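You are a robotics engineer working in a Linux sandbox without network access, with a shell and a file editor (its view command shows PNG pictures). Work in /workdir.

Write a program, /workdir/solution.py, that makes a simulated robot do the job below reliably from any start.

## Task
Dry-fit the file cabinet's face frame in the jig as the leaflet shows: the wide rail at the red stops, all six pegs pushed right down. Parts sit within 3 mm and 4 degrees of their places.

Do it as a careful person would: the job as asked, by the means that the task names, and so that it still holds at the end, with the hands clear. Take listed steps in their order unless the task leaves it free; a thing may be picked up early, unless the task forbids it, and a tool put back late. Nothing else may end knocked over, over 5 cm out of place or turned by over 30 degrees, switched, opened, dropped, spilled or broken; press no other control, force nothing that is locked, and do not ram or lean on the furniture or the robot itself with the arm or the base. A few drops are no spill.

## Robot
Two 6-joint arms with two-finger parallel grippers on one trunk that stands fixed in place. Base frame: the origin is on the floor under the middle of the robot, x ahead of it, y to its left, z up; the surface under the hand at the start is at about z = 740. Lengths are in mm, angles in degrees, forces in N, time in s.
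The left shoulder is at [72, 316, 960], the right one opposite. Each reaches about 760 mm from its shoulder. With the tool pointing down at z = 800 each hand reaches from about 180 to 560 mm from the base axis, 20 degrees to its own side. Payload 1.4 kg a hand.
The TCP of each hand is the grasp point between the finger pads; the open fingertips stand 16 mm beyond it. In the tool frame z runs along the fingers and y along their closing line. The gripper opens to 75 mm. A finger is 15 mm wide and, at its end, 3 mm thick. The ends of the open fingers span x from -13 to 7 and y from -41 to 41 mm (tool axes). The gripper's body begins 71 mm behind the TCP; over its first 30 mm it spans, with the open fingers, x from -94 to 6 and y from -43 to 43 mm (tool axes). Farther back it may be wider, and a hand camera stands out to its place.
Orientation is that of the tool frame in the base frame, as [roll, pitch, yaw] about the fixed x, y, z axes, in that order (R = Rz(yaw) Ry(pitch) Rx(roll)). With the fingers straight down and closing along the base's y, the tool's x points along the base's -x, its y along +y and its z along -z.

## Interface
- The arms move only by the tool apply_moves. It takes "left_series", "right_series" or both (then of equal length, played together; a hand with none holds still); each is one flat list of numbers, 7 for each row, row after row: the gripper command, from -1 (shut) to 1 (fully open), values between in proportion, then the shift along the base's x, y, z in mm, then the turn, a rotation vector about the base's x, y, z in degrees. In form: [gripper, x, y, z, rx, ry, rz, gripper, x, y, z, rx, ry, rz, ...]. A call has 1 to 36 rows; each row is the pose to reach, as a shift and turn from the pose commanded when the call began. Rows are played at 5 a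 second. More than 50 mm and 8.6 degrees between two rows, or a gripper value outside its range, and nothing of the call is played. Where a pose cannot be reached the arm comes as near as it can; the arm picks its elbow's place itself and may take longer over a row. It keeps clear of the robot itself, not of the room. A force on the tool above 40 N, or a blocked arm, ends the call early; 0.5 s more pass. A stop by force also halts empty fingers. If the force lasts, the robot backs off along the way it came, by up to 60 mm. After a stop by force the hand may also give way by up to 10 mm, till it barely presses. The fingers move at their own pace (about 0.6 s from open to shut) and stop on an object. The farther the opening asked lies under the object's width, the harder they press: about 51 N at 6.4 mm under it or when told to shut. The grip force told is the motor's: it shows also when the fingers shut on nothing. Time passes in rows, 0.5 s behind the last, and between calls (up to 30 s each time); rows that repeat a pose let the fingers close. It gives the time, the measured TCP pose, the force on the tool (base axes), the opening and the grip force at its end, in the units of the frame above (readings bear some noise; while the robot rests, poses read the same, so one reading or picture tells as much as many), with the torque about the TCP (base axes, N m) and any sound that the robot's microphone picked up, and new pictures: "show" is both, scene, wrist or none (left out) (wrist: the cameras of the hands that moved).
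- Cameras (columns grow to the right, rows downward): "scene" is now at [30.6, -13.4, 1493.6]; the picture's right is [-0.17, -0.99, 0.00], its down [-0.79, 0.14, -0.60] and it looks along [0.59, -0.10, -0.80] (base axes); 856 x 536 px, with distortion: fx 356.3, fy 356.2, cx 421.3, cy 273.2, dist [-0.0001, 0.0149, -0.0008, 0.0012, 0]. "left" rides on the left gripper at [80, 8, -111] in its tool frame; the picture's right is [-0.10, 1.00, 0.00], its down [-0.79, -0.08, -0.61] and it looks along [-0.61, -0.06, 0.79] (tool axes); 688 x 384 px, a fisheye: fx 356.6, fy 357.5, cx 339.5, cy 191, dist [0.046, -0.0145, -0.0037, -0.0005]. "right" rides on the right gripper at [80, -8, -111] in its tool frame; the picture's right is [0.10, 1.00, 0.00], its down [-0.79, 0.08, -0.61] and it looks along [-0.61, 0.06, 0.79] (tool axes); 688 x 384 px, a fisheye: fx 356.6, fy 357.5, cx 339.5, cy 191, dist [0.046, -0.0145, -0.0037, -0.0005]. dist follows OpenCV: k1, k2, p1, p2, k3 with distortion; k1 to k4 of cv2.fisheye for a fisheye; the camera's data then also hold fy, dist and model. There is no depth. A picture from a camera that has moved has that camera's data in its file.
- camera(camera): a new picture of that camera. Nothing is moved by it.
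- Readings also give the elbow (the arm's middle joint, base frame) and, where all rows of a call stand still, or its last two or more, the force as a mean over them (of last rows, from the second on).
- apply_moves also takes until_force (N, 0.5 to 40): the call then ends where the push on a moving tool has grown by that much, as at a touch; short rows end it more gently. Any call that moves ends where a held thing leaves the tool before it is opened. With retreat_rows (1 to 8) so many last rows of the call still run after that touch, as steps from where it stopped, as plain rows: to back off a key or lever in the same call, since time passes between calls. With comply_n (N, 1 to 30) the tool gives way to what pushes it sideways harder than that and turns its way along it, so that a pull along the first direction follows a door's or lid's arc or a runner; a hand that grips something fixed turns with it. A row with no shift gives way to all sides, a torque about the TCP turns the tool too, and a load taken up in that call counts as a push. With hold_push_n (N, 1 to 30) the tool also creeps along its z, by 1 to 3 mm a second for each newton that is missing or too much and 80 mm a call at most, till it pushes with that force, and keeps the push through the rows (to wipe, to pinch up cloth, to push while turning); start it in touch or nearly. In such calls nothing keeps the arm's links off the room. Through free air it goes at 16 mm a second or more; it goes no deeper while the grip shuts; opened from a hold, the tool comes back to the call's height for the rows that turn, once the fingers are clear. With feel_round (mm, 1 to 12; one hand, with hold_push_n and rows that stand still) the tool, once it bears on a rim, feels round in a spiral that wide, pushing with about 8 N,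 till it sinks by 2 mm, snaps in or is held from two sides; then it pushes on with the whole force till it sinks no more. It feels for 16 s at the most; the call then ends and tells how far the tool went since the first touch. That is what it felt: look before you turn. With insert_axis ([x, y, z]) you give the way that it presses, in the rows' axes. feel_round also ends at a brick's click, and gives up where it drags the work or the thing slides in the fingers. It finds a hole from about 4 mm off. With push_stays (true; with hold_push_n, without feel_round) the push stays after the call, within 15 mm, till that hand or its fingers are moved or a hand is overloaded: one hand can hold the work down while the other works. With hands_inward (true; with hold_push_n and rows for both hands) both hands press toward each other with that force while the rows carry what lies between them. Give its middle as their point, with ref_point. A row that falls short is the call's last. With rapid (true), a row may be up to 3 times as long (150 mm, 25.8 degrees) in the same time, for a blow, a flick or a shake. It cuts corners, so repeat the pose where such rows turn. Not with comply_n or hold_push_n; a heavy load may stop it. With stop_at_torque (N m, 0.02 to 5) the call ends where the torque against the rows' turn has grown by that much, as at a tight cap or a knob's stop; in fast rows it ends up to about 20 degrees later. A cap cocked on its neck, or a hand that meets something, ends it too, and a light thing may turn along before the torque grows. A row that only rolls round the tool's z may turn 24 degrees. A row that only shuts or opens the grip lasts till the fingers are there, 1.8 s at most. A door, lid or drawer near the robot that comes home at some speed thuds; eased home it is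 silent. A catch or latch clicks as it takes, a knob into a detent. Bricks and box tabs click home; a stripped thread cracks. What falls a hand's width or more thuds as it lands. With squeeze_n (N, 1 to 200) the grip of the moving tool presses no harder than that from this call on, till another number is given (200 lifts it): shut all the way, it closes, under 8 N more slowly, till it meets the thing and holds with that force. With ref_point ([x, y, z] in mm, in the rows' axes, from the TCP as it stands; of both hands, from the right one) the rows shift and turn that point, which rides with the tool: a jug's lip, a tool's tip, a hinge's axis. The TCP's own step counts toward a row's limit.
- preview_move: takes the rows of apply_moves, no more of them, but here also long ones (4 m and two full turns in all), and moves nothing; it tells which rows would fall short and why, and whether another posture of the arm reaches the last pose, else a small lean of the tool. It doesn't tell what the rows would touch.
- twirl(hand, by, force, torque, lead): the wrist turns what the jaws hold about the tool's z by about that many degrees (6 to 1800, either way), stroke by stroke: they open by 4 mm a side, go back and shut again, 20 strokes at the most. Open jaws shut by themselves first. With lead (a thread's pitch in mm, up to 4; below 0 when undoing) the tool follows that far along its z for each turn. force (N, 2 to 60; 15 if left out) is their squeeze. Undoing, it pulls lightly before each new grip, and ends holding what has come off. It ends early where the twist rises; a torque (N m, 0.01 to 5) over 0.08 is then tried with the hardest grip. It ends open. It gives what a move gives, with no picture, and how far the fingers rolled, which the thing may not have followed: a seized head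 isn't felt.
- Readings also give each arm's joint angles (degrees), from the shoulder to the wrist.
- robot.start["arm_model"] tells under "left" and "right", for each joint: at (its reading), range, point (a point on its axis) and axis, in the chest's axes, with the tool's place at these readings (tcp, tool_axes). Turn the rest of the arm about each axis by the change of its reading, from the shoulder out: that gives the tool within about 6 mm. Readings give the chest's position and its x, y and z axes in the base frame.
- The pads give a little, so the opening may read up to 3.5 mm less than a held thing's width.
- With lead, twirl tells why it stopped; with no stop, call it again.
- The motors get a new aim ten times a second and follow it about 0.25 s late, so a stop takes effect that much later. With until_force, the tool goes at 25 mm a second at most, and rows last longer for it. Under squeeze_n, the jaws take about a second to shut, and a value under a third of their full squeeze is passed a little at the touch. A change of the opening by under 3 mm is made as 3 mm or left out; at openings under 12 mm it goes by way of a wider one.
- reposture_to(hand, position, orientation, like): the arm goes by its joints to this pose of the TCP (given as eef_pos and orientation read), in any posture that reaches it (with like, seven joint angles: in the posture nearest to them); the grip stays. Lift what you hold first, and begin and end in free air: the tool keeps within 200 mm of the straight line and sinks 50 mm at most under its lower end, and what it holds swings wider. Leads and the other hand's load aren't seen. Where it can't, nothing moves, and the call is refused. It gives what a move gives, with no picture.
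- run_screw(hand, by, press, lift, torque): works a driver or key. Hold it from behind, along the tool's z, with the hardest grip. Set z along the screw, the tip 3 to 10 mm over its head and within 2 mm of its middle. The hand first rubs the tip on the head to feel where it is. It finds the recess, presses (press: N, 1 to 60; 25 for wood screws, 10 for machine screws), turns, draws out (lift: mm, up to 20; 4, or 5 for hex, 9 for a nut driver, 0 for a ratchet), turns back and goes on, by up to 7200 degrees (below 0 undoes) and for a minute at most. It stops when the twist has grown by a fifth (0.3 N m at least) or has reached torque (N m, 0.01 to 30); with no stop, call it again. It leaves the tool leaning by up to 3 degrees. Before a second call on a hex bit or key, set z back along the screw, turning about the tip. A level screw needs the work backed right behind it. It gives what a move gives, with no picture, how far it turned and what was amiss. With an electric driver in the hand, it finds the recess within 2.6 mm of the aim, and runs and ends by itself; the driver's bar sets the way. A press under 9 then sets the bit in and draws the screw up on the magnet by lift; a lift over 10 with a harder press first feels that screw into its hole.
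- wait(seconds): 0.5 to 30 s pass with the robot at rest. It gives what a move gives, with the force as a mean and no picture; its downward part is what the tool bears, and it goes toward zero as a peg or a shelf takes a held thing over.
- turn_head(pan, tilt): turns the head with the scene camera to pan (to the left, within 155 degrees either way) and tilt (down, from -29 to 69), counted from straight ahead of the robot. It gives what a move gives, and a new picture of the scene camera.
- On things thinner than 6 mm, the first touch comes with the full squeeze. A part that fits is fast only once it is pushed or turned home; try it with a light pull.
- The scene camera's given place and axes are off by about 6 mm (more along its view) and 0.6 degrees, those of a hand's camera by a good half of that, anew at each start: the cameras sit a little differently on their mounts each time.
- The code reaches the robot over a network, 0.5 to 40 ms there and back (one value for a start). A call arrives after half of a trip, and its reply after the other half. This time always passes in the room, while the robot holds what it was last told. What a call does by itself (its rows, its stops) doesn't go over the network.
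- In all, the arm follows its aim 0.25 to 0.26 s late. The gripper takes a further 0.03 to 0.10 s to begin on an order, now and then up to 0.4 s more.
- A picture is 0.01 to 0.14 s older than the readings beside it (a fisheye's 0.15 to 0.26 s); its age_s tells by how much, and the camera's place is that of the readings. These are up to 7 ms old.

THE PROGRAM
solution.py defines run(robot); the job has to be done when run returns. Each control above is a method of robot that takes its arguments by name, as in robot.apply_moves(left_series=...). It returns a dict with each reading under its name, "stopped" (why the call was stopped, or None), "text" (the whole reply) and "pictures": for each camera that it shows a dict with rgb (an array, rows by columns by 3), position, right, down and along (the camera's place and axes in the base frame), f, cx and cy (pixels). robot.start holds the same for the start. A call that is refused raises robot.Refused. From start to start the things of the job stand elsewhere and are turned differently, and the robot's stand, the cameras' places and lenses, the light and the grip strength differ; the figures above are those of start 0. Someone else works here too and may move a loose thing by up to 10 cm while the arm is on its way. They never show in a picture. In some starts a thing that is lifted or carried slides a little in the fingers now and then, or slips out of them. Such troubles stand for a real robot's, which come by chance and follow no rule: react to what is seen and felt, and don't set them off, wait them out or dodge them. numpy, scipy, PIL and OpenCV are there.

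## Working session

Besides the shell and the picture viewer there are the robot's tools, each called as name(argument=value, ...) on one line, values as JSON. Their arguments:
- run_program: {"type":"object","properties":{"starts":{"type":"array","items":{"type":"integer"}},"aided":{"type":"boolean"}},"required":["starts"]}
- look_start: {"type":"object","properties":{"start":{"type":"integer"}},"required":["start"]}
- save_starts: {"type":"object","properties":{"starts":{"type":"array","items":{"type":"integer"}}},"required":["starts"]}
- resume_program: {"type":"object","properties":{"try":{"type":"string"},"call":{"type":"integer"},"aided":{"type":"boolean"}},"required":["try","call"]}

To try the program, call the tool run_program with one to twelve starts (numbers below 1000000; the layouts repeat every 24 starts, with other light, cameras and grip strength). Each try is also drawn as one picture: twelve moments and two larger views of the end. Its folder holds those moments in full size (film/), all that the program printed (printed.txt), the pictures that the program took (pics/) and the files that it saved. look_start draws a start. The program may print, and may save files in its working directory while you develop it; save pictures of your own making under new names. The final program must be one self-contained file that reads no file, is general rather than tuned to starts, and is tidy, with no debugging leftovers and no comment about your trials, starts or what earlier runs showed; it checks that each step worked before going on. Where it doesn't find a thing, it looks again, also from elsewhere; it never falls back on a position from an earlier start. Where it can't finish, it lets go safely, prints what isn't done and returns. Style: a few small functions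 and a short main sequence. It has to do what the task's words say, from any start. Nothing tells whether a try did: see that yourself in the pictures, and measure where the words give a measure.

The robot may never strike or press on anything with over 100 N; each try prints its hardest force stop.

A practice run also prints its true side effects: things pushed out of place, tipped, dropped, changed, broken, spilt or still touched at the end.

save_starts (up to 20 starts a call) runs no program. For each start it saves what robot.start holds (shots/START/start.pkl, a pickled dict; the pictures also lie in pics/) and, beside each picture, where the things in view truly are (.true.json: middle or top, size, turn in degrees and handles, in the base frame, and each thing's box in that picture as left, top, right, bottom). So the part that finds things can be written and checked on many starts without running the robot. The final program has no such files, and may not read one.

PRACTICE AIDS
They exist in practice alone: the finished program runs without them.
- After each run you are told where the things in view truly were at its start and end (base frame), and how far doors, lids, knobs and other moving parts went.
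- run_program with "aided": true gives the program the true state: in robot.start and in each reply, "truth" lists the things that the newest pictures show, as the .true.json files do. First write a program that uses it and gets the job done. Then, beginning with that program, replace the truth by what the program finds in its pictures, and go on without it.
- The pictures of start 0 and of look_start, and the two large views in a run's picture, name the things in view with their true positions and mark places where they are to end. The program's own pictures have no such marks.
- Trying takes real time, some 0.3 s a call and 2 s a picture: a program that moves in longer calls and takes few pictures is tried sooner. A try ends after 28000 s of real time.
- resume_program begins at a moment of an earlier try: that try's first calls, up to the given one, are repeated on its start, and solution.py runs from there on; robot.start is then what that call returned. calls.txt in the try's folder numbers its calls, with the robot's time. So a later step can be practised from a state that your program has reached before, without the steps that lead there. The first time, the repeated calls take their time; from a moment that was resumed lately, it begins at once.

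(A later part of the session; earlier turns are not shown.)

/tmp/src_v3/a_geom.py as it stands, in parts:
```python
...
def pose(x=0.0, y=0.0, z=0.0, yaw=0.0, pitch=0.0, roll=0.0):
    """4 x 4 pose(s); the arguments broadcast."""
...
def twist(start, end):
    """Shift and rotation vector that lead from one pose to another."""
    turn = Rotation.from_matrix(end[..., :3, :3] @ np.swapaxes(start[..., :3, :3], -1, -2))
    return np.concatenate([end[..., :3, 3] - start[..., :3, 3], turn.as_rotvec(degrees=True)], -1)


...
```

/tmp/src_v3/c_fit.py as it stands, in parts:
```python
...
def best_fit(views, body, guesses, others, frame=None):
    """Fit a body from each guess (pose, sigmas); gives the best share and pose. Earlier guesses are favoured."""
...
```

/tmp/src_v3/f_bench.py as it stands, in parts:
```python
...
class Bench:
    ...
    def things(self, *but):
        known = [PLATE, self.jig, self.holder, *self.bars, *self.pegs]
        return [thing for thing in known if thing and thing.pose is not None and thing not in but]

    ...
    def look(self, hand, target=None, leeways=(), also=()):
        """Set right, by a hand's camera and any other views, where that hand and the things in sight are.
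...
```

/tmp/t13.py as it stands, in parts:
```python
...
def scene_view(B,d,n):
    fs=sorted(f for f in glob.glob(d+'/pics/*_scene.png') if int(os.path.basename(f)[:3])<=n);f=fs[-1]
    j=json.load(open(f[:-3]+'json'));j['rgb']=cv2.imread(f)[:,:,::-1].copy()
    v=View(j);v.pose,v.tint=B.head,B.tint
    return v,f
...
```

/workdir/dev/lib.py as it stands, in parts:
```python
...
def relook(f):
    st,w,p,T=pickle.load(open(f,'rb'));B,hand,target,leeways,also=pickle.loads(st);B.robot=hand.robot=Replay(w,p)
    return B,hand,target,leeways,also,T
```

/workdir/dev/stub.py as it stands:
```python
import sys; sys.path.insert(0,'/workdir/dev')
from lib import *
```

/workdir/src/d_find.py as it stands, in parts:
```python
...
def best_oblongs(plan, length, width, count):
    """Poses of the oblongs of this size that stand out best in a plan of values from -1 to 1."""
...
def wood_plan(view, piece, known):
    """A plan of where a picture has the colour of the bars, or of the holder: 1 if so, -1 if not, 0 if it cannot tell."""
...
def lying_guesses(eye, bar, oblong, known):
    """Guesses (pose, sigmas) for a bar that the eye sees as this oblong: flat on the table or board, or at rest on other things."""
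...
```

```bash
cd /workdir; cat src/h_frame.py src/i_skills.py src/j_main.py
```

```text
# ---------------------------------------------------------------- where the parts belong

def places(bench):
    """Name and pose of each part's place, in the leaflet's order."""
    jig = bench.jig.pose
    stiles = [("stile", jig @ pose(x, 0, 0, -90)) for x in (-STILE_X, STILE_X)]
    rails = [(rail.name, jig @ pose(y=y)) for rail, y in zip(bench.bars[2:], RAIL_Y)]
    pegs = []
    for name, place in rails:
        rail = part_at(bench, name, place)
        pegs += [("peg", (rail.pose if rail else place) @ pose(x, 0, PEG_LENGTH / 2)) for x in (STILE_X, -STILE_X)]
    return stiles + rails + pegs


def part_at(bench, name, place):
    """The part that lies at or about a place, turned the right way."""
    for part in bench.things():
        if part.name == name and not part.quarter:
            lie = inv(place) @ part.pose
            aligned = {"stile": lie[0, 0], "peg": abs(lie[2, 2])}.get(name, abs(lie[0, 0])) > 0.99
            if aligned and norm(lie[:2, 3]) < (4 if name == "peg" else 22) and lie[2, 3] < 15:
                return part
    return None


def height_over(part, place):
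    """How far the highest point of a part is above where it would be in its place."""
    return apply(part.pose, part.skin())[:, 2].max() - apply(place, part.skin())[:, 2].max()


def seated(part, place):
    return bool(part) and height_over(part, place) < 3.5 and norm(part.pose[:2, 3] - place[:2, 3]) < 3.5


def open_places(bench):
    return [(name, place) for name, place in places(bench) if not seated(part_at(bench, name, place), place)]


def loose_parts(bench, name):
    taken = [part_at(bench, *entry) for entry in places(bench)]
    return [part for part in bench.things(*taken) if part.name == name]


def stile_goals(jig, place):
    """A stile's place, then poses that lean on the inner stops for where the arm cannot hold it level."""
    sign, roll = np.sign((inv(jig.pose) @ place)[0, 3]), np.array([0, 10, 15, 20, 25, 30])
    leaning = jig.pose @ pose(sign * 153, 0, STOP, -90, 0, sign * roll) @ pose(y=sign * 19)
    return np.concatenate([[place], leaning]), np.r_[0, 0.4 + roll / 60]


def tipping_goals(bench, bar):
    """Poses in which a bar stands on one long edge, so that it falls a quarter turn nearer to the right way up."""
    margin, sign = (a.ravel() for a in np.meshgrid([5, 9, 13], {1: [-1], 2: [-1, 1], 3: [1]}[bar.quarter]))
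    roll = max(45, np.degrees(np.arctan2(bar.width, bar.high[:, 2].max()))) + margin
    edge = sign * bar.width / 2
    goals = resting_places(bench, bar, 40)[:, None] @ pose(0, -edge, 7, roll=sign * roll) @ pose(y=edge)
    return goals.reshape(-1, 4, 4), np.tile(20 / margin ** 2, len(goals))


# ---------------------------------------------------------------- skills

PUSH = 2.5
IN_HAND = [3, 0.7, 2, 0.7, 3, 0.5], [10, 0.7, 5, 0.7, 8, 0.5]


def park(bench, hand):
    """Take a hand out of the way, and out of the scene camera's view."""
    goal = tool_pose(130, 540 * hand.side, 1000, 70 * hand.side)
    if norm(hand.miss(goal)) > 40:
        hand.move(route(bench, hand, goal), FREE)


def travel(bench, hand, goal):
    park(bench, next(other for other in bench.hands if other is not hand))
    hand.move(route(bench, hand, goal), CARRYING if hand.held else FREE)


def inspect(bench, points, distance, least_tilt=-30):
    """Bring a hand's camera to where it sees these points; gives the hand."""
    hand, tool = lookout(bench, points, distance, least_tilt)
    hand.gap = 75
    travel(bench, hand, tool)
    return hand


def look_at(bench, hand, thing):
    """See exactly where a thing is, in the fingers or under them."""
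    level = thing.pose[2, 2] ** 2 > 0.99999
    if thing is hand.held:
        leeways = IN_HAND
    elif thing.name == "peg":
        leeways = [2, 2, 0.5, 0, 0, 8 * (not level)], [5, 5, 2, 0, 0, 20 * (not level)]
    else:
        leeways = np.array([[2, 2, 3, 3, 0.7, 0.4], [8, 5, 4, 6, 1, 1.5]]) * ([1, 1, 0.2, 0, 0, 1] if level else 1)
    bench.look(hand, thing, leeways, [] if thing.name == "peg" else [bench.picture()])


def grasp(bench, hand, thing, tool):
    """Close the fingers on a thing, with the tool at this pose."""
    grip, hand.gap = inv(thing.pose) @ tool, thing.width + 16
    travel(bench, hand, over(tool))
    look_at(bench, hand, thing)
    tool = thing.pose @ grip
    way = twist(over(tool), tool)[:3]
    if not hand.creep(tool, 13, way / norm(way)):
        raise Trouble(f"something is in the way to the {thing.name}")
    hand.grip(0)
    log("gripped", hand.miss(tool), hand.opening)
    if not -4 < hand.opening - thing.width < 1.5:
        thing.lose()
        raise Trouble(f"the fingers did not close on the {thing.name}")
    off = twist(np.eye(4), inv(tool) @ hand.pose) * [1, 0, 1, 0, 1, 0]
    hand.held, hand.hold, thing.last = thing, inv(grip @ twisted(np.eye(4), off)), thing.pose


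def carry(bench, hand, goal):
    """Lift the held thing, and bring it over its goal."""
    thing = hand.held
    height = min((HOVER, 15), key=lambda z: crowding(apply(raised(thing.pose, z + 15), thing.skin()), [PLATE]))
    hand.move([over(hand.pose, height)])
    travel(bench, hand, raised(goal @ inv(hand.hold), HOVER + 10))
    hand.move([raised(goal @ inv(hand.hold), HOVER)])


def lower(hand, goal):
    """Set the held thing down on an open surface."""
    tool = goal @ inv(hand.hold)
    hand.creep(raised(tool, 4), 12)
    hand.press(tool, [-PUSH * UP])
    log("lowered", hand.miss(tool))


def tip_in(bench, hand, goal, side):
    """Start the held part into a tight place: tip it so that one edge dips in, slide that to the far wall, right it."""
    thing, tool = hand.held, goal @ inv(hand.hold)
    entry, push, pull = (17, 4, 2.8) if thing.name == "peg" else (4, PUSH, 3.5)
    leans, across = side * np.array([10, -10, 5, -5]), tool[:3, 1] * [1, 1, 0] / norm(tool[:2, 1])
    ways = np.outer(np.sign(leans), across)
    edges = apply(goal, [(0, 0, thing.low[0, 2])]) + ways * thing.width / 2
    tipped = twisted(tool, np.c_[-ways * min(thing.width / 4, 5), np.outer(leans, np.cross(UP, across))], edges)
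    costs = hindrance(bench, hand, raised(tipped, entry), thing.width, thing) + [0, 0.2, 0.6, 0.8]
    costs += strain(hand, hand.bent(hand.as_read(tipped), pull * ways))
    tipped, push, pull = tipped[costs.argmin()], -push * UP, pull * ways[costs.argmin()]
    log("tip", costs, pull)
    hand.move([raised(tipped, 35)])
    hand.creep(raised(tipped, 23), 7)
    log("  over", hand.miss(raised(tipped, 23)))
    hand.press(raised(tipped, entry), [push])
    log("  push", hand.miss(tipped))
    hand.press(raised(tipped, entry), [push + pull] * 2)
    log("  pull", hand.miss(tipped))
    hand.press(raised(tool, entry - 1), [push + pull, push + pull / 2])
    log("  up", hand.miss(tool))
    hand.press(raised(tool, max(entry - 8, 0)), [push] * 2)
    log("  in", hand.miss(tool))
    return -hand.miss(tool)[2] < (17.5 if thing.name == "peg" else 12) and norm(hand.miss(tool)[:2]) < 8


def work_down(hand, goal):
    """Push the held part down while a growing sideways force swings round; gives how high it still stands."""
    tool, angles = goal @ inv(hand.hold), np.radians(np.arange(0, 360, 45))
    circle = np.r_[np.c_[np.cos(angles), np.sin(angles), 0 * angles], [0 * UP]]
    for swing, push in ((3, PUSH), (4, PUSH), (5, PUSH), (5, 6)):
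        height = -hand.miss(tool)[2]
        if height < 1.5:
            break
        if height > 12 and swing > 4:
            return height
        hand.press(raised(tool, max(height - 4, 0)), swing * circle - push * UP)
        log("  swing", swing, hand.miss(tool))
    hand.press(tool, [-8 * UP] * 2)
    log("  home", hand.miss(tool))
    return -hand.miss(tool)[2]


def insert(bench, hand, goal):
    """Fit the held part into its place. A peg's distance from the camera is the least sure, so further tries vary that."""
    thing = hand.held
    for side, offset in ((1, 0), (-1, 3), (1, -3), (-1, 0)):
        look_at(bench, hand, thing)
        aim = pose(*np.cross(UP, hand.pose[:3, 1]) * offset * (thing.name == "peg")) @ goal
        if tip_in(bench, hand, aim, side) and work_down(hand, aim) < (12 if thing.name == "peg" else 0):
            return
        hand.press(hand.pose, [0 * UP])
        hand.move([raised(hand.pose, 10), raised(goal @ inv(hand.hold), HOVER)])
    raise Trouble(f"the {thing.name} would not go in")


def let_go(hand):
    """Ease off, open the fingers, draw them out and lift them clear."""
    hand.held = None
    hand.press(hand.pose, [0 * UP])
    if hand.gap == 0:
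        hand.grip(hand.opening + 18)
    out = UP - hand.pose[2, 1] * hand.pose[:3, 1]
    clear = pose(*25 * out / norm(out)) @ hand.pose
    hand.move([clear, raised(clear, HOVER - 15)])


def bring(bench, thing, goals, dislike):
    """Take a thing to the easiest of the goals, or to a resting place on the way there; the disliked goals are loose ones.

    Gives the hand if the thing got to a goal."""
    hand, tool, end = plan(bench, thing, goals, dislike)
    reached = np.all(goals == end, (1, 2))
    grasp(bench, hand, thing, tool)
    carry(bench, hand, end)
    snap(bench, "over")
    if np.any(reached & (dislike == 0)):
        insert(bench, hand, end)
    else:
        look_at(bench, hand, thing)
        lower(hand, end)
    let_go(hand)
    thing.pose = end
    tcmp(bench, thing)
    return hand if reached.any() else None


def nudge(bench, stile, goal):
    """With shut fingertips, push a stile off the stop that it lies on."""
    lie = inv(goal) @ stile.pose
    aside = apply(lie, [(150, 0, 0), (-150, 0, 0)])[:, 1] + 0.6 * stile.width * lie[2, 1]
    if np.abs(aside).max() > 2.5:
        outward = np.array([0, np.sign(aside.sum()), 0])
        spot = outward * 19 + [-100 * np.diff(np.abs(aside))[0] / np.abs(aside).sum(), 0, 0]
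    else:
        outward = np.array([np.sign(lie[2, 0]), 0, 0])
        spot = outward * 245
    way, end = -goal[:3, :3] @ outward, apply(goal, [spot])[0]
    gap = (end - apply(stile.pose, [spot])[0]) @ way + 8
    heading, tilt, height = (a.ravel() for a in np.meshgrid(np.arange(-180, 180, 15), np.arange(-30, 56, 10), (5, 8, 12)))
    tools = tool_pose(*end[:2], end[2] + height, heading, tilt) @ pose(-6 * np.sign(tilt), 0, -16)
    points = gripper_points(0)
    skin = apply(tools, points) - end
    front = np.where(skin[..., 2] < 28, skin @ way, -99).max(1)
    bearing = np.where((np.abs(skin[..., 2] - 13.5) < 3.5) & (points[:, 2] > -5), skin @ way, -99).max(1)
    starts = twisted(tools, np.outer(-front - gap, [*way, 0, 0, 0]))
    tools = twisted(tools, np.outer(3 * min(stile.tries, 4) - bearing, [*way, 0, 0, 0]))
    hand, k = easiest(bench, starts, 0, lambda hand: (front - bearing) / 6 + strain(hand, hand.bent(hand.as_read(tools), 3 * way)))
    log("nudge", aside, way, gap, heading[k], tilt[k], height[k], front[k] - bearing[k])
    hand.gap = 0
    travel(bench, hand, raised(starts[k], HOVER))
    bench.look(hand)
    if hand.creep(starts[k], 13):
        hand.creep(tools[k], 4, way)
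    log("nudged", hand.miss(tools[k]))
    hand.move([starts[k], raised(starts[k], HOVER)])


def examine(bench, bar, place):
    """See from near by how a bar lies about its place."""
    bar.pose = place
    hand = inspect(bench, apply(place, bar.skin()), 320)
    bar.lose()
    views = [bench.look(hand), bench.picture()]
    guesses = [(place @ pose(y=-roll / 2, z=abs(roll) / 3, roll=-roll), [2, 4, 4, 3, 1, 0.6]) for roll in (0, -12, 12)]
    share, found = best_fit(views, bar, guesses, bench.things(bar))
    log("examine", share, found is not None and twist(place, found))
    bar.pose = found if share > 0.66 else None
    show(views, bench.things(PLATE))
    if bar.pose is None:
        raise Trouble(f"the {bar.name} is not about its place")
    tcmp(bench, bar)
    if seated(bar, place):
        bar.pose = pose(*found[:2, 3], place[2, 3], yaw_of(found))


def examine_peg(bench, hand, peg):
    """See how deep a peg sits in the hole under the hand; that takes a view from the side."""
    sight = (hand.pose @ hand.mount - peg.pose)[:3, 3]
    if sight[2] > 0.93 * norm(sight):
        hand = inspect(bench, apply(peg.pose, peg.skin()), 220, 0)
    view = bench.look(hand)
    hole = min((place for name, place in places(bench) if name == "peg"), key=lambda place: norm(place[:, 3] - peg.pose[:, 3]))
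    guesses = [(raised(hole, height), [0.7, 0.7, 1.5, 1, 1, 0]) for height in (0, LAP, THICK)]
    share, peg.pose = best_fit([view], peg, guesses, bench.things(peg))
    log("examine peg", share, peg.pose is not None and twist(hole, peg.pose))
    if share < 0.5:
        peg.pose = hole
        peg.lose()
        raise Trouble("the peg is not in its hole")
    if height_over(peg, hole) < 5:
        peg.pose = hole


def back_off(hand):
    """Draw a hand away from the plate if it is so near that the robot may refuse to move it."""
    skin, shifts = apply(hand.read, gripper_points(hand.opening)), 25 * pose(yaw=np.arange(0, 360, 15))[:, :3, 0]
    if PLATE.distance(skin).min() < 15:
        hand.move([pose(*shifts[PLATE.distance(skin + shifts[:, None]).min(1).argmax()]) @ hand.pose])


def recover(bench):
    """After a trouble: put down on the board what is still held, and lift the hands clear."""
    for hand in bench.hands:
        hand.note(bench.robot.wait(seconds=1))
        thing = hand.held
        if thing and hand.opening > thing.width - 5:
            spots = np.concatenate([resting_places(bench, thing, 300), [thing.last]])
            goal = spots[hindrance(bench, hand, spots @ inv(hand.hold), thing.width + 16, thing).argmin()]
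            with contextlib.suppress(Trouble):
                carry(bench, hand, goal)
            with contextlib.suppress(Trouble):
                lower(hand, raised(thing.pose, goal[2, 3] - thing.pose[2, 3]))
        if thing or hand.pose[2, 3] < TABLE + 70:
            with contextlib.suppress(Trouble):
                let_go(hand)
        with contextlib.suppress(Trouble):
            back_off(hand)
        if thing:
            thing.lose()
            bench.views = []


# ---------------------------------------------------------------- the job

HEAD_POSES = [(0, 60), (0, 52), (-12, 60), (12, 60)]


def find_lost(bench, view, *also):
    """Search the newest view for the lost bars, and all fresh views for the lost pegs."""
    find_bars([view, *also], [bar for bar in bench.bars if bar.pose is None], bench.things())
    if bench.holder.pose is None:
        find_holder(view, bench.holder, bench.things())
    lost = [peg for peg in bench.pegs if peg.pose is None]
    if lost and view.fisheye and bench.holder.pose is not None:
        sockets = [raised(place, z) for name, place in places(bench) if name == "peg" for z in (0, LAP)]
        sockets += list(bench.holder.pose @ pose(HOLDER_X, 0, 26))
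        area = (np.abs(GRID - bench.jig.pose[:2, 3] + [12, 0]) < [247, 640]).all(2) & (np.abs(GRID) > PLATE.high[0, :2] - 8).any(2)
        for peg, found in zip(lost, find_pegs(bench.views, bench.things(), np.array(sockets), area, len(lost))):
            peg.pose = found.pose


def survey(bench):
    """Check all the parts, and search for those that are not where they were: first there, then all over the table."""
    attempt = next(bench.surveys)
    for hand in bench.hands:
        park(bench, hand)
    if bench.jig is None:
        pan, tilt = HEAD_POSES[attempt % len(HEAD_POSES)]
        bench.robot.turn_head(pan=pan, tilt=tilt)
    scene, parts = bench.picture(), bench.bars + bench.pegs + [bench.holder]
    for piece in bench.things(PLATE, bench.jig, *bench.pegs):
        share, amount = agreement([scene], [piece], bench.things(piece))[piece]
        log("  in sight", piece.name, share, amount)
        if share < 0.5 and amount > 15:
            piece.lose()
    find_lost(bench, scene)
    show([scene], bench.things())
    bench.views = [view for view in bench.views[-1:] if view.fisheye] + [scene]
    for hand in bench.hands[::-1]:
        if hand.tint is None:
            hand.gap = 75
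            travel(bench, hand, tool_pose(340, (250 - 50 * (attempt % 3)) * hand.side, 930, -10 * hand.side))
            bench.look(hand)
    spots = [part.last[:2, 3] for part in parts if part.pose is None and part.last is not None]
    if bench.holder.pose is not None:
        spots += list(apply(bench.holder.pose, [(70, 20, 0), (-130, 20, 0)])[:, :2])
    spots += list(apply(bench.jig.pose, [(x, y, 0) for y in range(560, -561, -160) for x in (-140, 100)])[:, :2])
    for x, y in spots:
        if any(part.pose is None for part in parts):
            hand = inspect(bench, np.array([(x + u, y + v, TABLE) for u in (-80, 0, 80) for v in (-80, 0, 80)]), 300)
            find_lost(bench, bench.look(hand), scene)
    log("survey", [None if p.pose is None else p.pose[:3, 3].round() for p in parts])


def choose(bench, name, place):
    """The part to work on: the one about the place, else a loose one: first from the jig, then from the red stops outward."""
    at, red_end = part_at(bench, name, place), (bench.jig.pose @ pose(y=RAIL_Y[0]))[1, 3]

    def rank(part):
        off_jig = bench.jig.distance(apply(part.pose, part.skin())).min() > 2 and abs(part.pose[1, 3] - bench.jig.pose[1, 3]) > 270
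        return part.tries // 4 * (name == "peg"), off_jig, abs(part.pose[1, 3] - red_end)

    part = at or min(loose_parts(bench, name), key=rank, default=None)
    if part is None or part.tries > 15:
        raise Trouble(f"there is no {name} left to try")
    part.tries += 1
    return part, bool(at)


def fit_bar(bench, name, place):
    bar, near = choose(bench, name, place)
    goals, dislike = stile_goals(bench.jig, place) if name == "stile" else (place[None], np.zeros(1))
    if bar.quarter:
        if bring(bench, bar, *tipping_goals(bench, bar)):
            bar.lose()
            survey(bench)
    elif near and name == "stile" and bar.tries % 5:
        nudge(bench, bar, place)
        examine(bench, bar, place)
    elif bring(bench, bar, goals, dislike):
        examine(bench, bar, place)


def fit_peg(bench, holes):
    holes = sorted(holes, key=lambda hole: not part_at(bench, "peg", hole))
    peg, near = choose(bench, "peg", holes[0])
    if near:
        hand, tool, hole = plan(bench, peg, holes[0][None], np.zeros(1))
        grasp(bench, hand, peg, tool)
        work_down(hand, hole)
        let_go(hand)
        peg.pose = hole
    else:
        hand = bring(bench, peg, np.array(holes), np.zeros(len(holes)))
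    if hand:
        examine_peg(bench, hand, peg)


def assemble(bench):
    while todo := open_places(bench):
        log("TODO", len(todo), "call", bench.robot.n)
        if todo[0][0] == "peg":
            fit_peg(bench, [place for _, place in todo])
        else:
            fit_bar(bench, *todo[0])


def run(robot):
    robot = Spy(robot)
    bench = Bench(robot)
    for _ in range(20):
        try:
            survey(bench)
            if not open_places(bench):
                break
            assemble(bench)
        except Trouble as trouble:
            log("TROUBLE", trouble, "call", robot.n)
            print("Starting over with a new look:", trouble)
            recover(bench)
    for hand in bench.hands:
        with contextlib.suppress(Trouble):
            park(bench, hand)
    left = [name for name, _ in open_places(bench)] if bench.jig else ["all parts"]
    print("Not in place: " + ", ".join(left) if left else "The face frame is fitted and pegged.")
```

```bash
cd /workdir; cat dev/lib.py dev/build.py /tmp/t13.py /tmp/ed.py /tmp/sum /tmp/lq; cat solution.py
```

```text
import glob,pickle,sys,time,os
for f in sorted(glob.glob('/workdir/src/[a-z]_*.py')): exec(compile(open(f).read(),f,'exec'))
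np.set_printoptions(precision=2,suppress=True,linewidth=170)
def save(n,im): cv2.imwrite('/workdir/v/'+n+'.png',im[:,:,::-1] if im.ndim==3 else im)
def overlay(view,bodies,sc=1.,shade=True):
    im=view.rgb.copy()
    if shade: im=(im*(1,1,1)+(1-view.clear[...,None])*(0,0,50)).clip(0,255).astype(np.uint8)
    im=cv2.resize(im,None,fx=sc,fy=sc,interpolation=cv2.INTER_CUBIC)
    for b in bodies:
        P=apply(b.pose,b.edges(view.pose[:3,3])[:,:3]);P=P[view.sees(P,bodies)]
        for u in view.project(P): cv2.circle(im,tuple(np.int32(((u+.5)*sc-.5)*16)),10,(0,255,0),-1,cv2.LINE_AA,4)
    return im
def grid(ims,cols,size=None):
    size=size or ims[0].shape[1::-1];ims=[i if i.shape[1::-1]==tuple(size) else cv2.resize(i,size,interpolation=cv2.INTER_AREA) for i in ims]
    while len(ims)%cols: ims.append(ims[0]*0)
    return np.vstack([np.hstack(ims[i:i+cols]) for i in range(0,len(ims),cols)])
def shots(run): return pickle.load(open(run+'/log.pkl','rb'))['shots']
def read_pose(r,h): return pose(*r[h+'_eef_pos'],*r[h+'_orientation'][::-1])
def tbodies(truth):
    out=[]
    for t in truth:
        x,y,z=t['centre'];n=t['name']
        if 'maple stile' in n: b=make_stile();b.pose=pose(x,y,740 if z<753 else z-9.5,t['yaw'])
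        elif 'maple rail' in n: b=make_rail(n.replace('maple ',''),t['size'][0]);b.pose=pose(x,y,740 if z<753 else z-9.5,t['yaw']+90)
        elif 'walnut peg' in n: b=Peg(pose(x,y,z,t['yaw'],t['tilt']))
        else: continue
        out.append(b)
    return out
def tworld(st):
    import json
    T=json.load(open(f'/workdir/shots/{st%24}/pics/000_scene.true.json'))
    T=T['things'] if isinstance(T,dict) else T
    pg=np.array([t['centre'] for t in T if 'walnut peg' in t['name'] and t['centre'][2]==766])
    y=pg[0,1];jx=[x for x in(382,432,482) if abs((pg[0,0]-(x-32)+105+21)%42-21)<2][0]
    H=make_holder();H.pose=pose(jx-32,y,740);J=make_jig();J.pose=pose(jx,y-485,TABLE+BOARD)
    return J,H
_LOG={'n':0,'f':None}
def log(*a):
    if _LOG['f'] is None: _LOG['f']=open('log.txt','w') if '/runs/' in os.getcwd() else sys.stdout
    import re
    print(re.sub(r'\[ +','[',re.sub(' +',' ',' '.join(str(np.round(x,2) if isinstance(x,(float,np.floating)) else x) for x in a))),file=_LOG['f'],flush=True)
def show(views,things):
    _LOG['n']+=1;log('   pic',_LOG['n'])
    if '/runs/' in os.getcwd():
        for k,v in enumerate(views): cv2.imwrite(f"o{_LOG['n']:03d}_{k}.jpg",overlay(v,things,1.5)[:,:,::-1])
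class Spy:
    """counts calls, keeps truth"""
    def __init__(s,r): s.r=r;s.start=r.start;s.Refused=r.Refused;s.n=0;s.truth=r.start.get('truth');s.text='';s.last={}
    def __getattr__(s,k):
        def f(**kw):
            s.n+=1;o=getattr(s.r,k)(**kw);s.text=o.get('text','')
            if o.get('truth'): s.truth=o['truth']
            if k in('wait','camera'): s.last[k]=o
            return o
        return f
def snap(B,tag=''):
    if not SNAP: return
    r=B.robot;B.robot=None
    for h in B.hands: h.robot=None
    name=f"{os.path.basename(os.getcwd())}_{r.n}";pickle.dump(B,open(f'/workdir/dev/snaps/{name}.pkl','wb'));log('SNAP',name,tag)
    B.robot=r
    for h in B.hands: h.robot=r
def load(name,r):
    B=pickle.load(open(f'/workdir/dev/snaps/{name}.pkl','rb'));B.robot=r;r.n=int(name.split('_')[-1])
    for h in B.hands: h.robot=r
    return B
def tcmp(B,th):
    if not B.robot.truth: return
    B.robot.camera(camera='scene')
    T=[t for t in B.robot.truth if th.name.split()[-1] in t['name']];c=apply(th.pose,[(0,0,0 if th.name=='peg' else 9.5)])[0];t=min(T,key=lambda t:norm(t['centre']-c))
    log('TRUTH',t['centre'],t['yaw'],t['tilt'],t['foot_top_z'],'est',c,yaw_of(th.pose),'jig',B.jig.pose[:2,3])
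SNAP=False;DUMP=True
def _pack(im): return cv2.imencode('.png',im)[1]
_vi=View.__init__
def _vinit(s,p): _vi(s,p);s.src={k:v for k,v in p.items() if k!='rgb'}
View.__init__=_vinit
View.__getstate__=lambda s:dict(src=s.src,rgb=_pack(s.rgb),clear=_pack(s.clear.astype(np.uint8)),pose=s.pose,tint=getattr(s,'tint',None))
def _vset(s,d):
    s.__init__(dict(d['src'],rgb=cv2.imdecode(d['rgb'],1)));s.clear=cv2.imdecode(d['clear'],0).astype(np.float32);s.pose=d['pose'];s.tint=d['tint']
View.__setstate__=_vset
_look=Bench.look
def _dlook(B,hand,target=None,leeways=(),also=()):
    if not(DUMP and '/runs/' in os.getcwd()): return _look(B,hand,target,leeways,also)
    r=B.robot;keep=B.views,[h.sight for h in B.hands];B.robot=None;B.views=[]
    for h in B.hands: h.robot=h.sight=None
    st=pickle.dumps((B,hand,target,leeways,also));B.robot=r;B.views=keep[0]
    for h,v in zip(B.hands,keep[1]): h.robot=r;h.sight=v
    try: return _look(B,hand,target,leeways,also)
    finally:
        c=r.last['camera'];p=dict(c['pictures'][hand.name]);p['rgb']=_pack(p['rgb']);w={k:v for k,v in r.last['wait'].items() if k.startswith(hand.name)}
        pickle.dump((st,w,p,c.get('truth')),open(f"look{_LOG['n']:03d}.pkl",'wb'))
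Bench.look=_dlook
class Replay:
    def __init__(s,w,p): s.w=w;s.p=dict(p,rgb=cv2.imdecode(p['rgb'],1));s.truth=None
    def wait(s,seconds): return s.w
    def camera(s,camera): return {'pictures':{camera:s.p}}
def relook(f):
    st,w,p,T=pickle.load(open(f,'rb'));B,hand,target,leeways,also=pickle.loads(st);B.robot=hand.robot=Replay(w,p)
    return B,hand,target,leeways,also,T
import glob,re,ast
s=''.join(open(f).read() for f in sorted(glob.glob('/workdir/src/[a-z]_*.py')))
s='\n'.join(l for l in s.split('\n') if not re.match(r'\s*(log|show|snap|tcmp)\(|\s*robot = Spy',l))
s=s.replace('shares = fit(views, bodies','fit(views, bodies')
t=ast.parse(s)
# unused locals / globals
names=[n for n in ast.walk(t) if isinstance(n,ast.Name)]
for f in ast.walk(t):
    if isinstance(f,ast.FunctionDef):
        st={n.id for n in ast.walk(f) if isinstance(n,ast.Name) and isinstance(n.ctx,ast.Store)}|{a.arg for a in f.args.args}
        ld={n.id for n in ast.walk(f) if isinstance(n,ast.Name) and isinstance(n.ctx,ast.Load)}
        if st-ld-{'_','self'}: print('unused in',f.name,st-ld-{'_','self'})
        if len(re.findall(r'\b'+f.name+r'\b',s))<2 and not f.name.startswith('__'): print('unused def',f.name)
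for n in t.body:
    if isinstance(n,ast.Assign):
        for m in ast.walk(n.targets[0]):
            if isinstance(m,ast.Name) and len(re.findall(r'\b'+m.id+r'\b',s))<2: print('unused global',m.id)
open('/workdir/dev/final.py','w').write(s);print(len(s.split('\n')),'lines; longest',max(map(len,s.split('\n'))))
import sys; sys.path.insert(0,'/workdir/dev')
import lib; from lib import *
import json
lib.show=lambda *a:None
def scene_view(B,d,n):
    fs=sorted(f for f in glob.glob(d+'/pics/*_scene.png') if int(os.path.basename(f)[:3])<=n);f=fs[-1]
    j=json.load(open(f[:-3]+'json'));j['rgb']=cv2.imread(f)[:,:,::-1].copy()
    v=View(j);v.pose,v.tint=B.head,B.tint
    return v,f
if __name__=='__main__':
    d=sys.argv[1]
    B,hand,target,lee,also,T=relook(f'{d}/look{int(sys.argv[2]):03d}.pkl');near=B.look(hand)
    sc,f=scene_view(B,d,int(sys.argv[3]));print(f)
    bar=[b for b in B.bars if b.pose is None][0];known=B.things();ims=[]
    for v in (sc,near):
        plan_=wood_plan(v,bar,known);ims.append(np.uint8(np.dstack([plan_*100+120]*3))[::-1,::-1])
        print([twist(np.eye(4),o)[[0,1,5]] for o in best_oblongs(plan_,2*bar.high[0,0],38,5)])
    save('a',grid(ims,2))
    for vs in ([sc],[near,sc],[sc,near]):
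        t=time.time();print([(round(m,2),q,twist(np.eye(4),p)) for m,n,q,p in bar_fits(vs,bar,known)],time.time()-t)
def sub(p,a,b):
    s=open(p).read();assert s.count(a)>=1,(p,a);open(p,'w').write(s.replace(a,b))
def cut(p,a,b,new):
    s=open(p).read();i=s.index(a);j=s.index(b,i) if b else len(s);open(p,'w').write(s[:i]+new+s[j:])
A,B,C,D,E,F,G,H,I,J=[f'/workdir/src/{n}.py' for n in 'a_geom b_shapes c_fit d_find e_hand f_bench g_plan h_frame i_skills j_main'.split()]
#!/bin/bash
# summary of runs
for d in "$@"; do echo "== $d: $(tail -1 $d/calls.txt | cut -d' ' -f1-3) tips $(grep -c ^tip $d/log.txt) nudges $(grep -c '^nudge ' $d/log.txt) plans $(grep -c ^plan $d/log.txt) | $(tail -1 $d/printed.txt | cut -c1-80)"; grep -E "^TROUBLE" $d/log.txt | cut -c9-150; done
#!/bin/bash
grep -v -E "^(l|r) [0-9]+ lag|^route|peg\?|in sight|^easiest|anchors|^(time|left_|right_|chest|head|STOP|stopped)" "$@" | sed -E 's/^(look [a-z]+) \[[^]]*\] (.{0,60}).*/\1 \2/; s/^survey.*/survey/' | awk '/^ pic/{printf " p%s",$2;next}{printf "\n%s",substr($0,1,130)}'
import sys; sys.path.insert(0,'/workdir/dev')
import lib
from lib import *
st=int(os.getcwd().split('start')[-1])
which,turns,upto={20:('stile',2,1),21:('stile',2,1),22:('stile',2,1),13:('stile',2,1),0:('wide rail',2,3),16:('wide rail',2,3)}[st]
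orig=lib.fit_bar;state={'n':0,'k':0}
def spoil(bench,name,place):
    if name==which and state['n']<turns and state['k']<5:
        bar=min(loose_parts(bench,name),key=lambda b:(-b.quarter,norm(b.pose[:2,3]-bench.jig.pose[:2,3])))
        margin=np.array([7,11]);roll=max(45,np.degrees(np.arctan2(bar.width,bar.high[:,2].max())))+margin;edge=bar.width/2
        goals=(resting_places(bench,bar,40)[:,None]@pose(0,-edge,7,roll=roll)@pose(y=edge)).reshape(-1,4,4)
        bar.tries=3;bar.quarter=bar.quarter or 4
        if bring(bench,bar,goals,np.tile(20/margin**2,len(goals)//2)):
            state['k']+=1;bar.lose();survey(bench);log('SPOILED',name,bar.quarter)
            if bar.quarter==2: state['n']=2
        bar.tries=0
    else: orig(bench,name,place)
lib.fit_bar=spoil
lib.open_places=lambda b:[(n,p) for n,p in places(b)[:upto] if not seated(part_at(b,n,p),p)]
```

```bash
cd /workdir; cp dev/stub.py solution.py; export OMP_NUM_THREADS=1; cat > /tmp/t14.py <<'E'
exec(open('/tmp/t13.py').read().split("if __name__")[0])
d='runs/028_start20'
B,hand,target,lee,also,T=relook(f'{d}/look008.pkl');near=B.look(hand)
sc,f=scene_view(B,d,57)
bar=[b for b in B.bars if b.pose is None][0];known=B.things()
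print(B.jig.pose)
ob=best_oblongs(wood_plan(sc,bar,known),2*bar.high[0,0],38,5)
bar.lay(0)
for turn in (0,180):
  for g in lying_guesses(sc.pose[:3,3],bar,ob[0]@pose(yaw=turn),known):
    print(twist(np.eye(4),g[0]),g[1],best_fit([sc],bar,[g],known)[0],twist(np.eye(4),bar.pose))
E
python /tmp/t14.py
```

```text
 anchors 0.91 339.37 
look left [0.36 -1.13 0.9 0.55 -2.05 -0.52] jig 0.89/245 stile 0.95/49 narrow 0.95/27 narrow 0.91/18
[[  1.    -0.     0.   481.35]
 [  0.     1.     0.    70.04]
 [  0.     0.     1.   752.5 ]
 [  0.     0.     0.     1.  ]]
```

```bash
cd /workdir; /tmp/lq runs/028_start22/log.txt | cut -c1-200 | head -120
```

```text
find_bar stile 0.92 0 [517.54 -347.22 740. 0. 0. 0.79] rivals [('stil', 0, 0.92), ('narr', 0, 0.72)]
find_bar stile 0.88 0 [518.96 285.31 740. 0. 0. -2.34] rivals [('stil', 0, 0.88), ('narr', 0, 0.66)]
find_bar wide rail 0.82 0 [485.8 359.57 740. 0. 0. -0.83] rivals [('wide', 0, 0.82)]
find_bar narrow rail 0.77 0 [480.25 -427.76 740. 0. 0. -1.31] rivals [('narr', 0, 0.77)]
find_bar narrow rail 0.77 0 [544.35 -488.31 740. 0. 0. 0.72] rivals [('narr', 0, 0.77)]
find_holder 0.91 p1
look right jig 0.93/217 holder 0.85/33 stile 0.88/53 stile 0.93/42 wide p2
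look left jig 0.93/240 holder 0.72/81 stile 0.96/23 stile 0.88/47 wide p3
look left jig 0.98/52 holder 0.69/117 stile 0.91/120 wide r 0.98/30 p4
survey
TODO 1 call 15
plan stile [517.25 -347.37 740. ] 2.37 1 place 28 80 0.04 2.33 to [594.41 -12.18 777.4 ] tool [0. 0. -1.] [0.85 0.4 -0.33]
 target 0.95 [0.31 0.08 0.03 0. 0. -0.09]
look right jig 0.80/315 holder 0.94/50 stile 0.87/106 wide r 0.82/54 na p5
gripped [0.55 0.21 2.12 0.13 -0.13 -0.34] 37.7
 target 0.8 [4.43 -2.54 -0.7 0.38 0.11 0.44]
look right jig 0.71/241 holder 0.96/50 stile 0.89/104 wide r 0.82/54 na p6
lowered [1.06 -0.16 2.9 -0.56 -0.95 0.39]
TRUTH [604.0, -5.0, 766.0] -68.0 1 [752.0, 780.0] est [586.3 -15.98 780.58] -64.9 jig [481.51 -33.81]
find_bar stile 0.86 0 [604.7 -8.75 756.63 0.3 -1.33 -67.36] rivals [('stil', 0, 0.86), ('stil', 3, 0.71), ('stil', 0, 0.84), ('sti p7
survey
SPOILED stile 0
TODO 1 call 43
plan stile [604.7 -8.75 756.63] 3.36 0 place 112 80 0.29 3.08 to [455.09 -95.59 752.5 ] tool [0.29 -0.66 -0.7 ] [0.12 -0.7 -0.71]
 target 0.97 [0.79 -1.98 -0.59 -0.45 0.31 -0.34]
look left jig 0.77/317 stile 0.96/53 narrow 0.82/106 narrow 0.80/86 st p8
gripped [0.3 0.59 0.32 0.11 -0.13 0.26] 37.4
 target 0.78 [-0.12 0.82 -4.7 4.35 0.72 -0.31]
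look left jig 0.81/374 stile 0.87/63 wide r 0.24/7 narrow 0.81/97 narr p9
lowered [1.82 -1.7 1.42 -0.32 -0.15 -0.13]
TRUTH [452.0, -92.0, 762.0] -80.0 0 [752.0, 771.0] est [455.09 -95.59 762. ] -80.22 jig [481.51 -33.81]
TODO 1 call 66
plan stile [455.09 -95.59 752.5 ] 2.31 1 place 12 80 0.01 2.31 to [552.77 -38.4 777.4 ] tool [-0. 0. -1.] [0.94 -0.1 -0.33]
 target 0.99 [-3.47 -0.59 -0.07 -0. 0. -0.06]
look right jig 0.84/320 holder 0.95/50 stile 0.89/120 wide r 0.82/54 na p10
gripped [0.51 -0.25 0.99 0.01 0.08 -0.1 ] 37.4
 target 0.51 [6.22 -0.29 -2.13 0.13 -0.02 0.9 ]
look right jig 0.74/191 holder 0.97/50 stile 0.89/104 wide r 0.82/54 na p11
lowered [2.95 0.15 6.99 -0.75 -0.25 0.12]
TRUTH [564.0, -35.0, 762.0] -97.0 0 [752.0, 771.0] est [543.87 -37.41 780.58] -96.33 jig [481.51 -33.81] p12
look right jig 0.92/248 holder 0.40/16 stile 0.98/44 wide r 1.00/22 peg p13
look left jig 0.98/52 holder 0.80/97 stile 0.93/120 wide r 1.00/32 peg p14
look left jig 0.96/74 holder 0.74/51 stile 0.90/159 wide r 0.97/51 peg p15
look left jig 0.98/44 holder 0.76/33 stile 0.91/129 wide r 0.97/91 peg p16
look left jig 0.68/12 holder 0.82/61 stile 0.93/108 wide r 1.00/34 peg p17
look left jig 0.70/3 holder 0.89/72 stile 0.94/51 wide r 0.80/51 peg 0 p18
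look left jig 0.86/149 holder 0.78/63 stile 0.92/154 wide r 0.98/83 na p19
look left jig 0.84/82 holder 0.86/68 stile 0.91/120 wide r 0.99/63 peg p20
look left jig 0.86/198 holder 0.39/6 stile 0.96/78 wide r 1.00/47 narr p21
look left jig 0.86/100 stile 0.99/59 wide r 0.92/21 narrow 0.97/21 nar p22
look left jig 0.90/158 stile 0.97/106 narrow 0.98/25 narrow 0.84/9 p23
look left jig 0.81/95 p24
find_bar stile 0.67 0 [576.02 61.55 752.62 -0.02 -1.46 83.41] rivals [('stil', 0, 0.67)]
survey
SPOILED stile 0
TODO 1 call 135
plan stile [576.02 61.55 752.62] 3.49 1 place 81 80 0.41 3.08 to [383.81 17.36 752.5 ] tool [0.09 0.71 -0.69] [0.43 0.56 -0.71]
 target 0.81 [2.55 11.22 -1.05 -0.75 -0.16 -0.92]
look right jig 0.83/348 holder 0.77/79 stile 0.90/192 wide r 0.87/93 na p25
gripped [1.71 0.23 5.05 0.22 -0.19 -0.02] 37.7
 target 0.5 [0.86 0.36 -2.37 -1.09 0.69 -0.38]
look right jig 0.82/343 holder 0.79/77 stile 0.85/161 wide r 0.85/83 na p26
lowered [4. 2.92 2.55 0.65 -0.64 0.2 ]
TRUTH [312.0, -72.0, 762.0] -127.0 0 [752.0, 771.0] est [383.81 17.36 762. ] 53.0 jig [481.51 -33.81]
TODO 1 call 163
plan stile [383.81 17.36 752.5 ] 2.31 0 place 0 80 0.01 2.31 to [427.2 -44.57 777.4 ] tool [-0. -0. -1.] [0.17 -0.93 -0.33]
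 target 0.99 [-0.28 0.21 0.16 -0. -0. 0.03]
look left jig 0.78/307 holder 0.25/12 stile 0.70/40 wide r 0.09/15 nar p27
gripped [0.37 -0.08 1.13 -0.11 -0.24 0.19] 37.4
 target 0.57 [4.89 0.61 -0.7 -0.25 0.71 -2.57]
look left jig 0.75/247 stile 0.91/87 wide r 0.37/24 narrow 0.79/53 nar p28
lowered [0.22 -2.74 7.52 -1.43 -0.43 -0.72]
TRUTH [540.0, -28.0, 762.0] 11.0 0 [752.0, 771.0] est [425.61 -35.76 780.58] -169.79 jig [481.51 -33.81] p29
look right jig 0.92/150 stile 0.91/16 peg 0.98/10 p30
look left jig 0.99/52 holder 0.82/97 stile 0.94/119 wide r 0.99/32 peg p31
look left jig 0.95/73 holder 0.73/50 stile 0.88/158 wide r 0.98/50 peg p32
look left jig 0.98/44 holder 0.80/32 stile 0.93/127 wide r 0.99/91 peg p33
look left jig 0.79/11 holder 0.85/61 stile 0.89/108 wide r 1.00/34 peg p34
look left jig 0.64/3 holder 0.88/71 stile 0.98/52 wide r 0.77/51 peg 0 p35
look left jig 0.88/153 holder 0.79/63 stile 0.94/154 wide r 0.97/83 na p36
look left jig 0.88/84 holder 0.87/68 stile 0.91/120 wide r 1.00/63 peg p37
look left jig 0.87/197 holder 0.64/6 stile 0.97/76 wide r 0.99/48 narr p38
look left jig 0.87/101 stile 0.98/59 wide r 0.96/22 narrow 0.99/21 nar p39
look left jig 0.90/158 stile 0.97/105 narrow 0.97/26 narrow 0.89/9 p40
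look left jig 0.92/96 p41
look right jig 0.89/158 holder 0.36/17 stile 0.96/36 wide r 0.94/21 peg p42
look right jig 0.82/89 narrow 0.78/84 narrow 0.94/64 p43
look right jig 0.87/212 holder 0.46/13 stile 0.90/26 wide r 0.90/16 nar p44
look right jig 1.00/3 narrow 0.96/53 narrow 0.87/27 p45
look right jig 0.92/110 narrow 0.99/58 narrow 0.96/82 p46
look right jig 0.95/49 narrow 0.83/88 narrow 0.97/49 p47
look right jig 0.94/47 narrow 0.94/49 narrow 0.99/17 p48
survey
SPOILED stile 3
TODO 1 call 257
plan stile [519.01 285.52 740. ] 2.5 0 place 4 80 0.0 2.5 to [433.16 -17.87 777.4 ] tool [0.26 -0.01 -0.97] [0.93 0.16 -0.32]
 target 0.97 [0.74 0.4 0.2 0. -0. -0.08]
look left jig 0.80/341 holder 0.84/91 wide r 0.90/51 narrow 0.85/53 na p49
gripped [-0.04 -0.16 0.11 -0. 0.09 -0.1 ] 37.4
 target 0.75 [-1.2 -0.58 0.68 0.04 0.02 0.44]
look left jig 0.78/175 holder 0.96/50 wide r 0.87/39 narrow 0.86/53 na p50
lowered [-1.83 2.16 -8.34 0.74 1.59 -0.79]
TRUTH [447.0, -12.0, 779.0] -63.0 4 [752.0, 807.0] est [425.11 -21.78 780.58] -64.11 jig [481.51 -33.81] p51
look right jig 0.91/149 peg 0.92/10 p52
look right jig 0.96/145 wide r 1.00/6 peg 0.98/11 p53
find_bar stile 0.83 0 [447.32 -16.38 769.42 -2.51 -3.41 -62.62] rivals [('stil', 0, 0.83), ('stil', 2, 0.68)]
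look left jig 0.98/52 holder 0.78/97 wide r 0.99/32 peg 0.61/14 peg 0. p54
look left jig 0.97/74 holder 0.74/48 stile 0.93/44 wide r 0.99/50 peg  p55
look left jig 0.96/43 holder 0.74/35 wide r 1.00/91 peg 0.82/4 peg 1.0 p56
look left jig 0.69/10 holder 0.86/61 wide r 1.00/34 peg 0.64/18 peg 0. p57
look left jig 0.45/3 holder 0.94/73 wide r 0.78/52 peg 0.86/11 peg 1.0 p58
look left jig 0.88/155 holder 0.80/62 stile 0.92/65 wide r 0.98/83 nar p59
look left jig 0.88/84 holder 0.85/68 stile 0.86/66 wide r 1.00/63 peg  p60
look left jig 0.87/197 holder 0.46/6 stile 0.96/86 wide r 1.00/47 narr p61
look left jig 0.83/93 stile 0.97/188 wide r 0.95/19 narrow 0.95/22 nar p62
look left jig 0.88/156 stile 1.00/32 wide r 0.57/3 narrow 0.97/26 narr p63
look left jig 0.93/95 stile 1.00/34 p64
look right jig 0.94/147 holder 0.36/17 stile 0.83/134 wide r 0.96/27 pe p65
look right jig 0.78/89 narrow 0.82/84 narrow 0.93/64 p66
```

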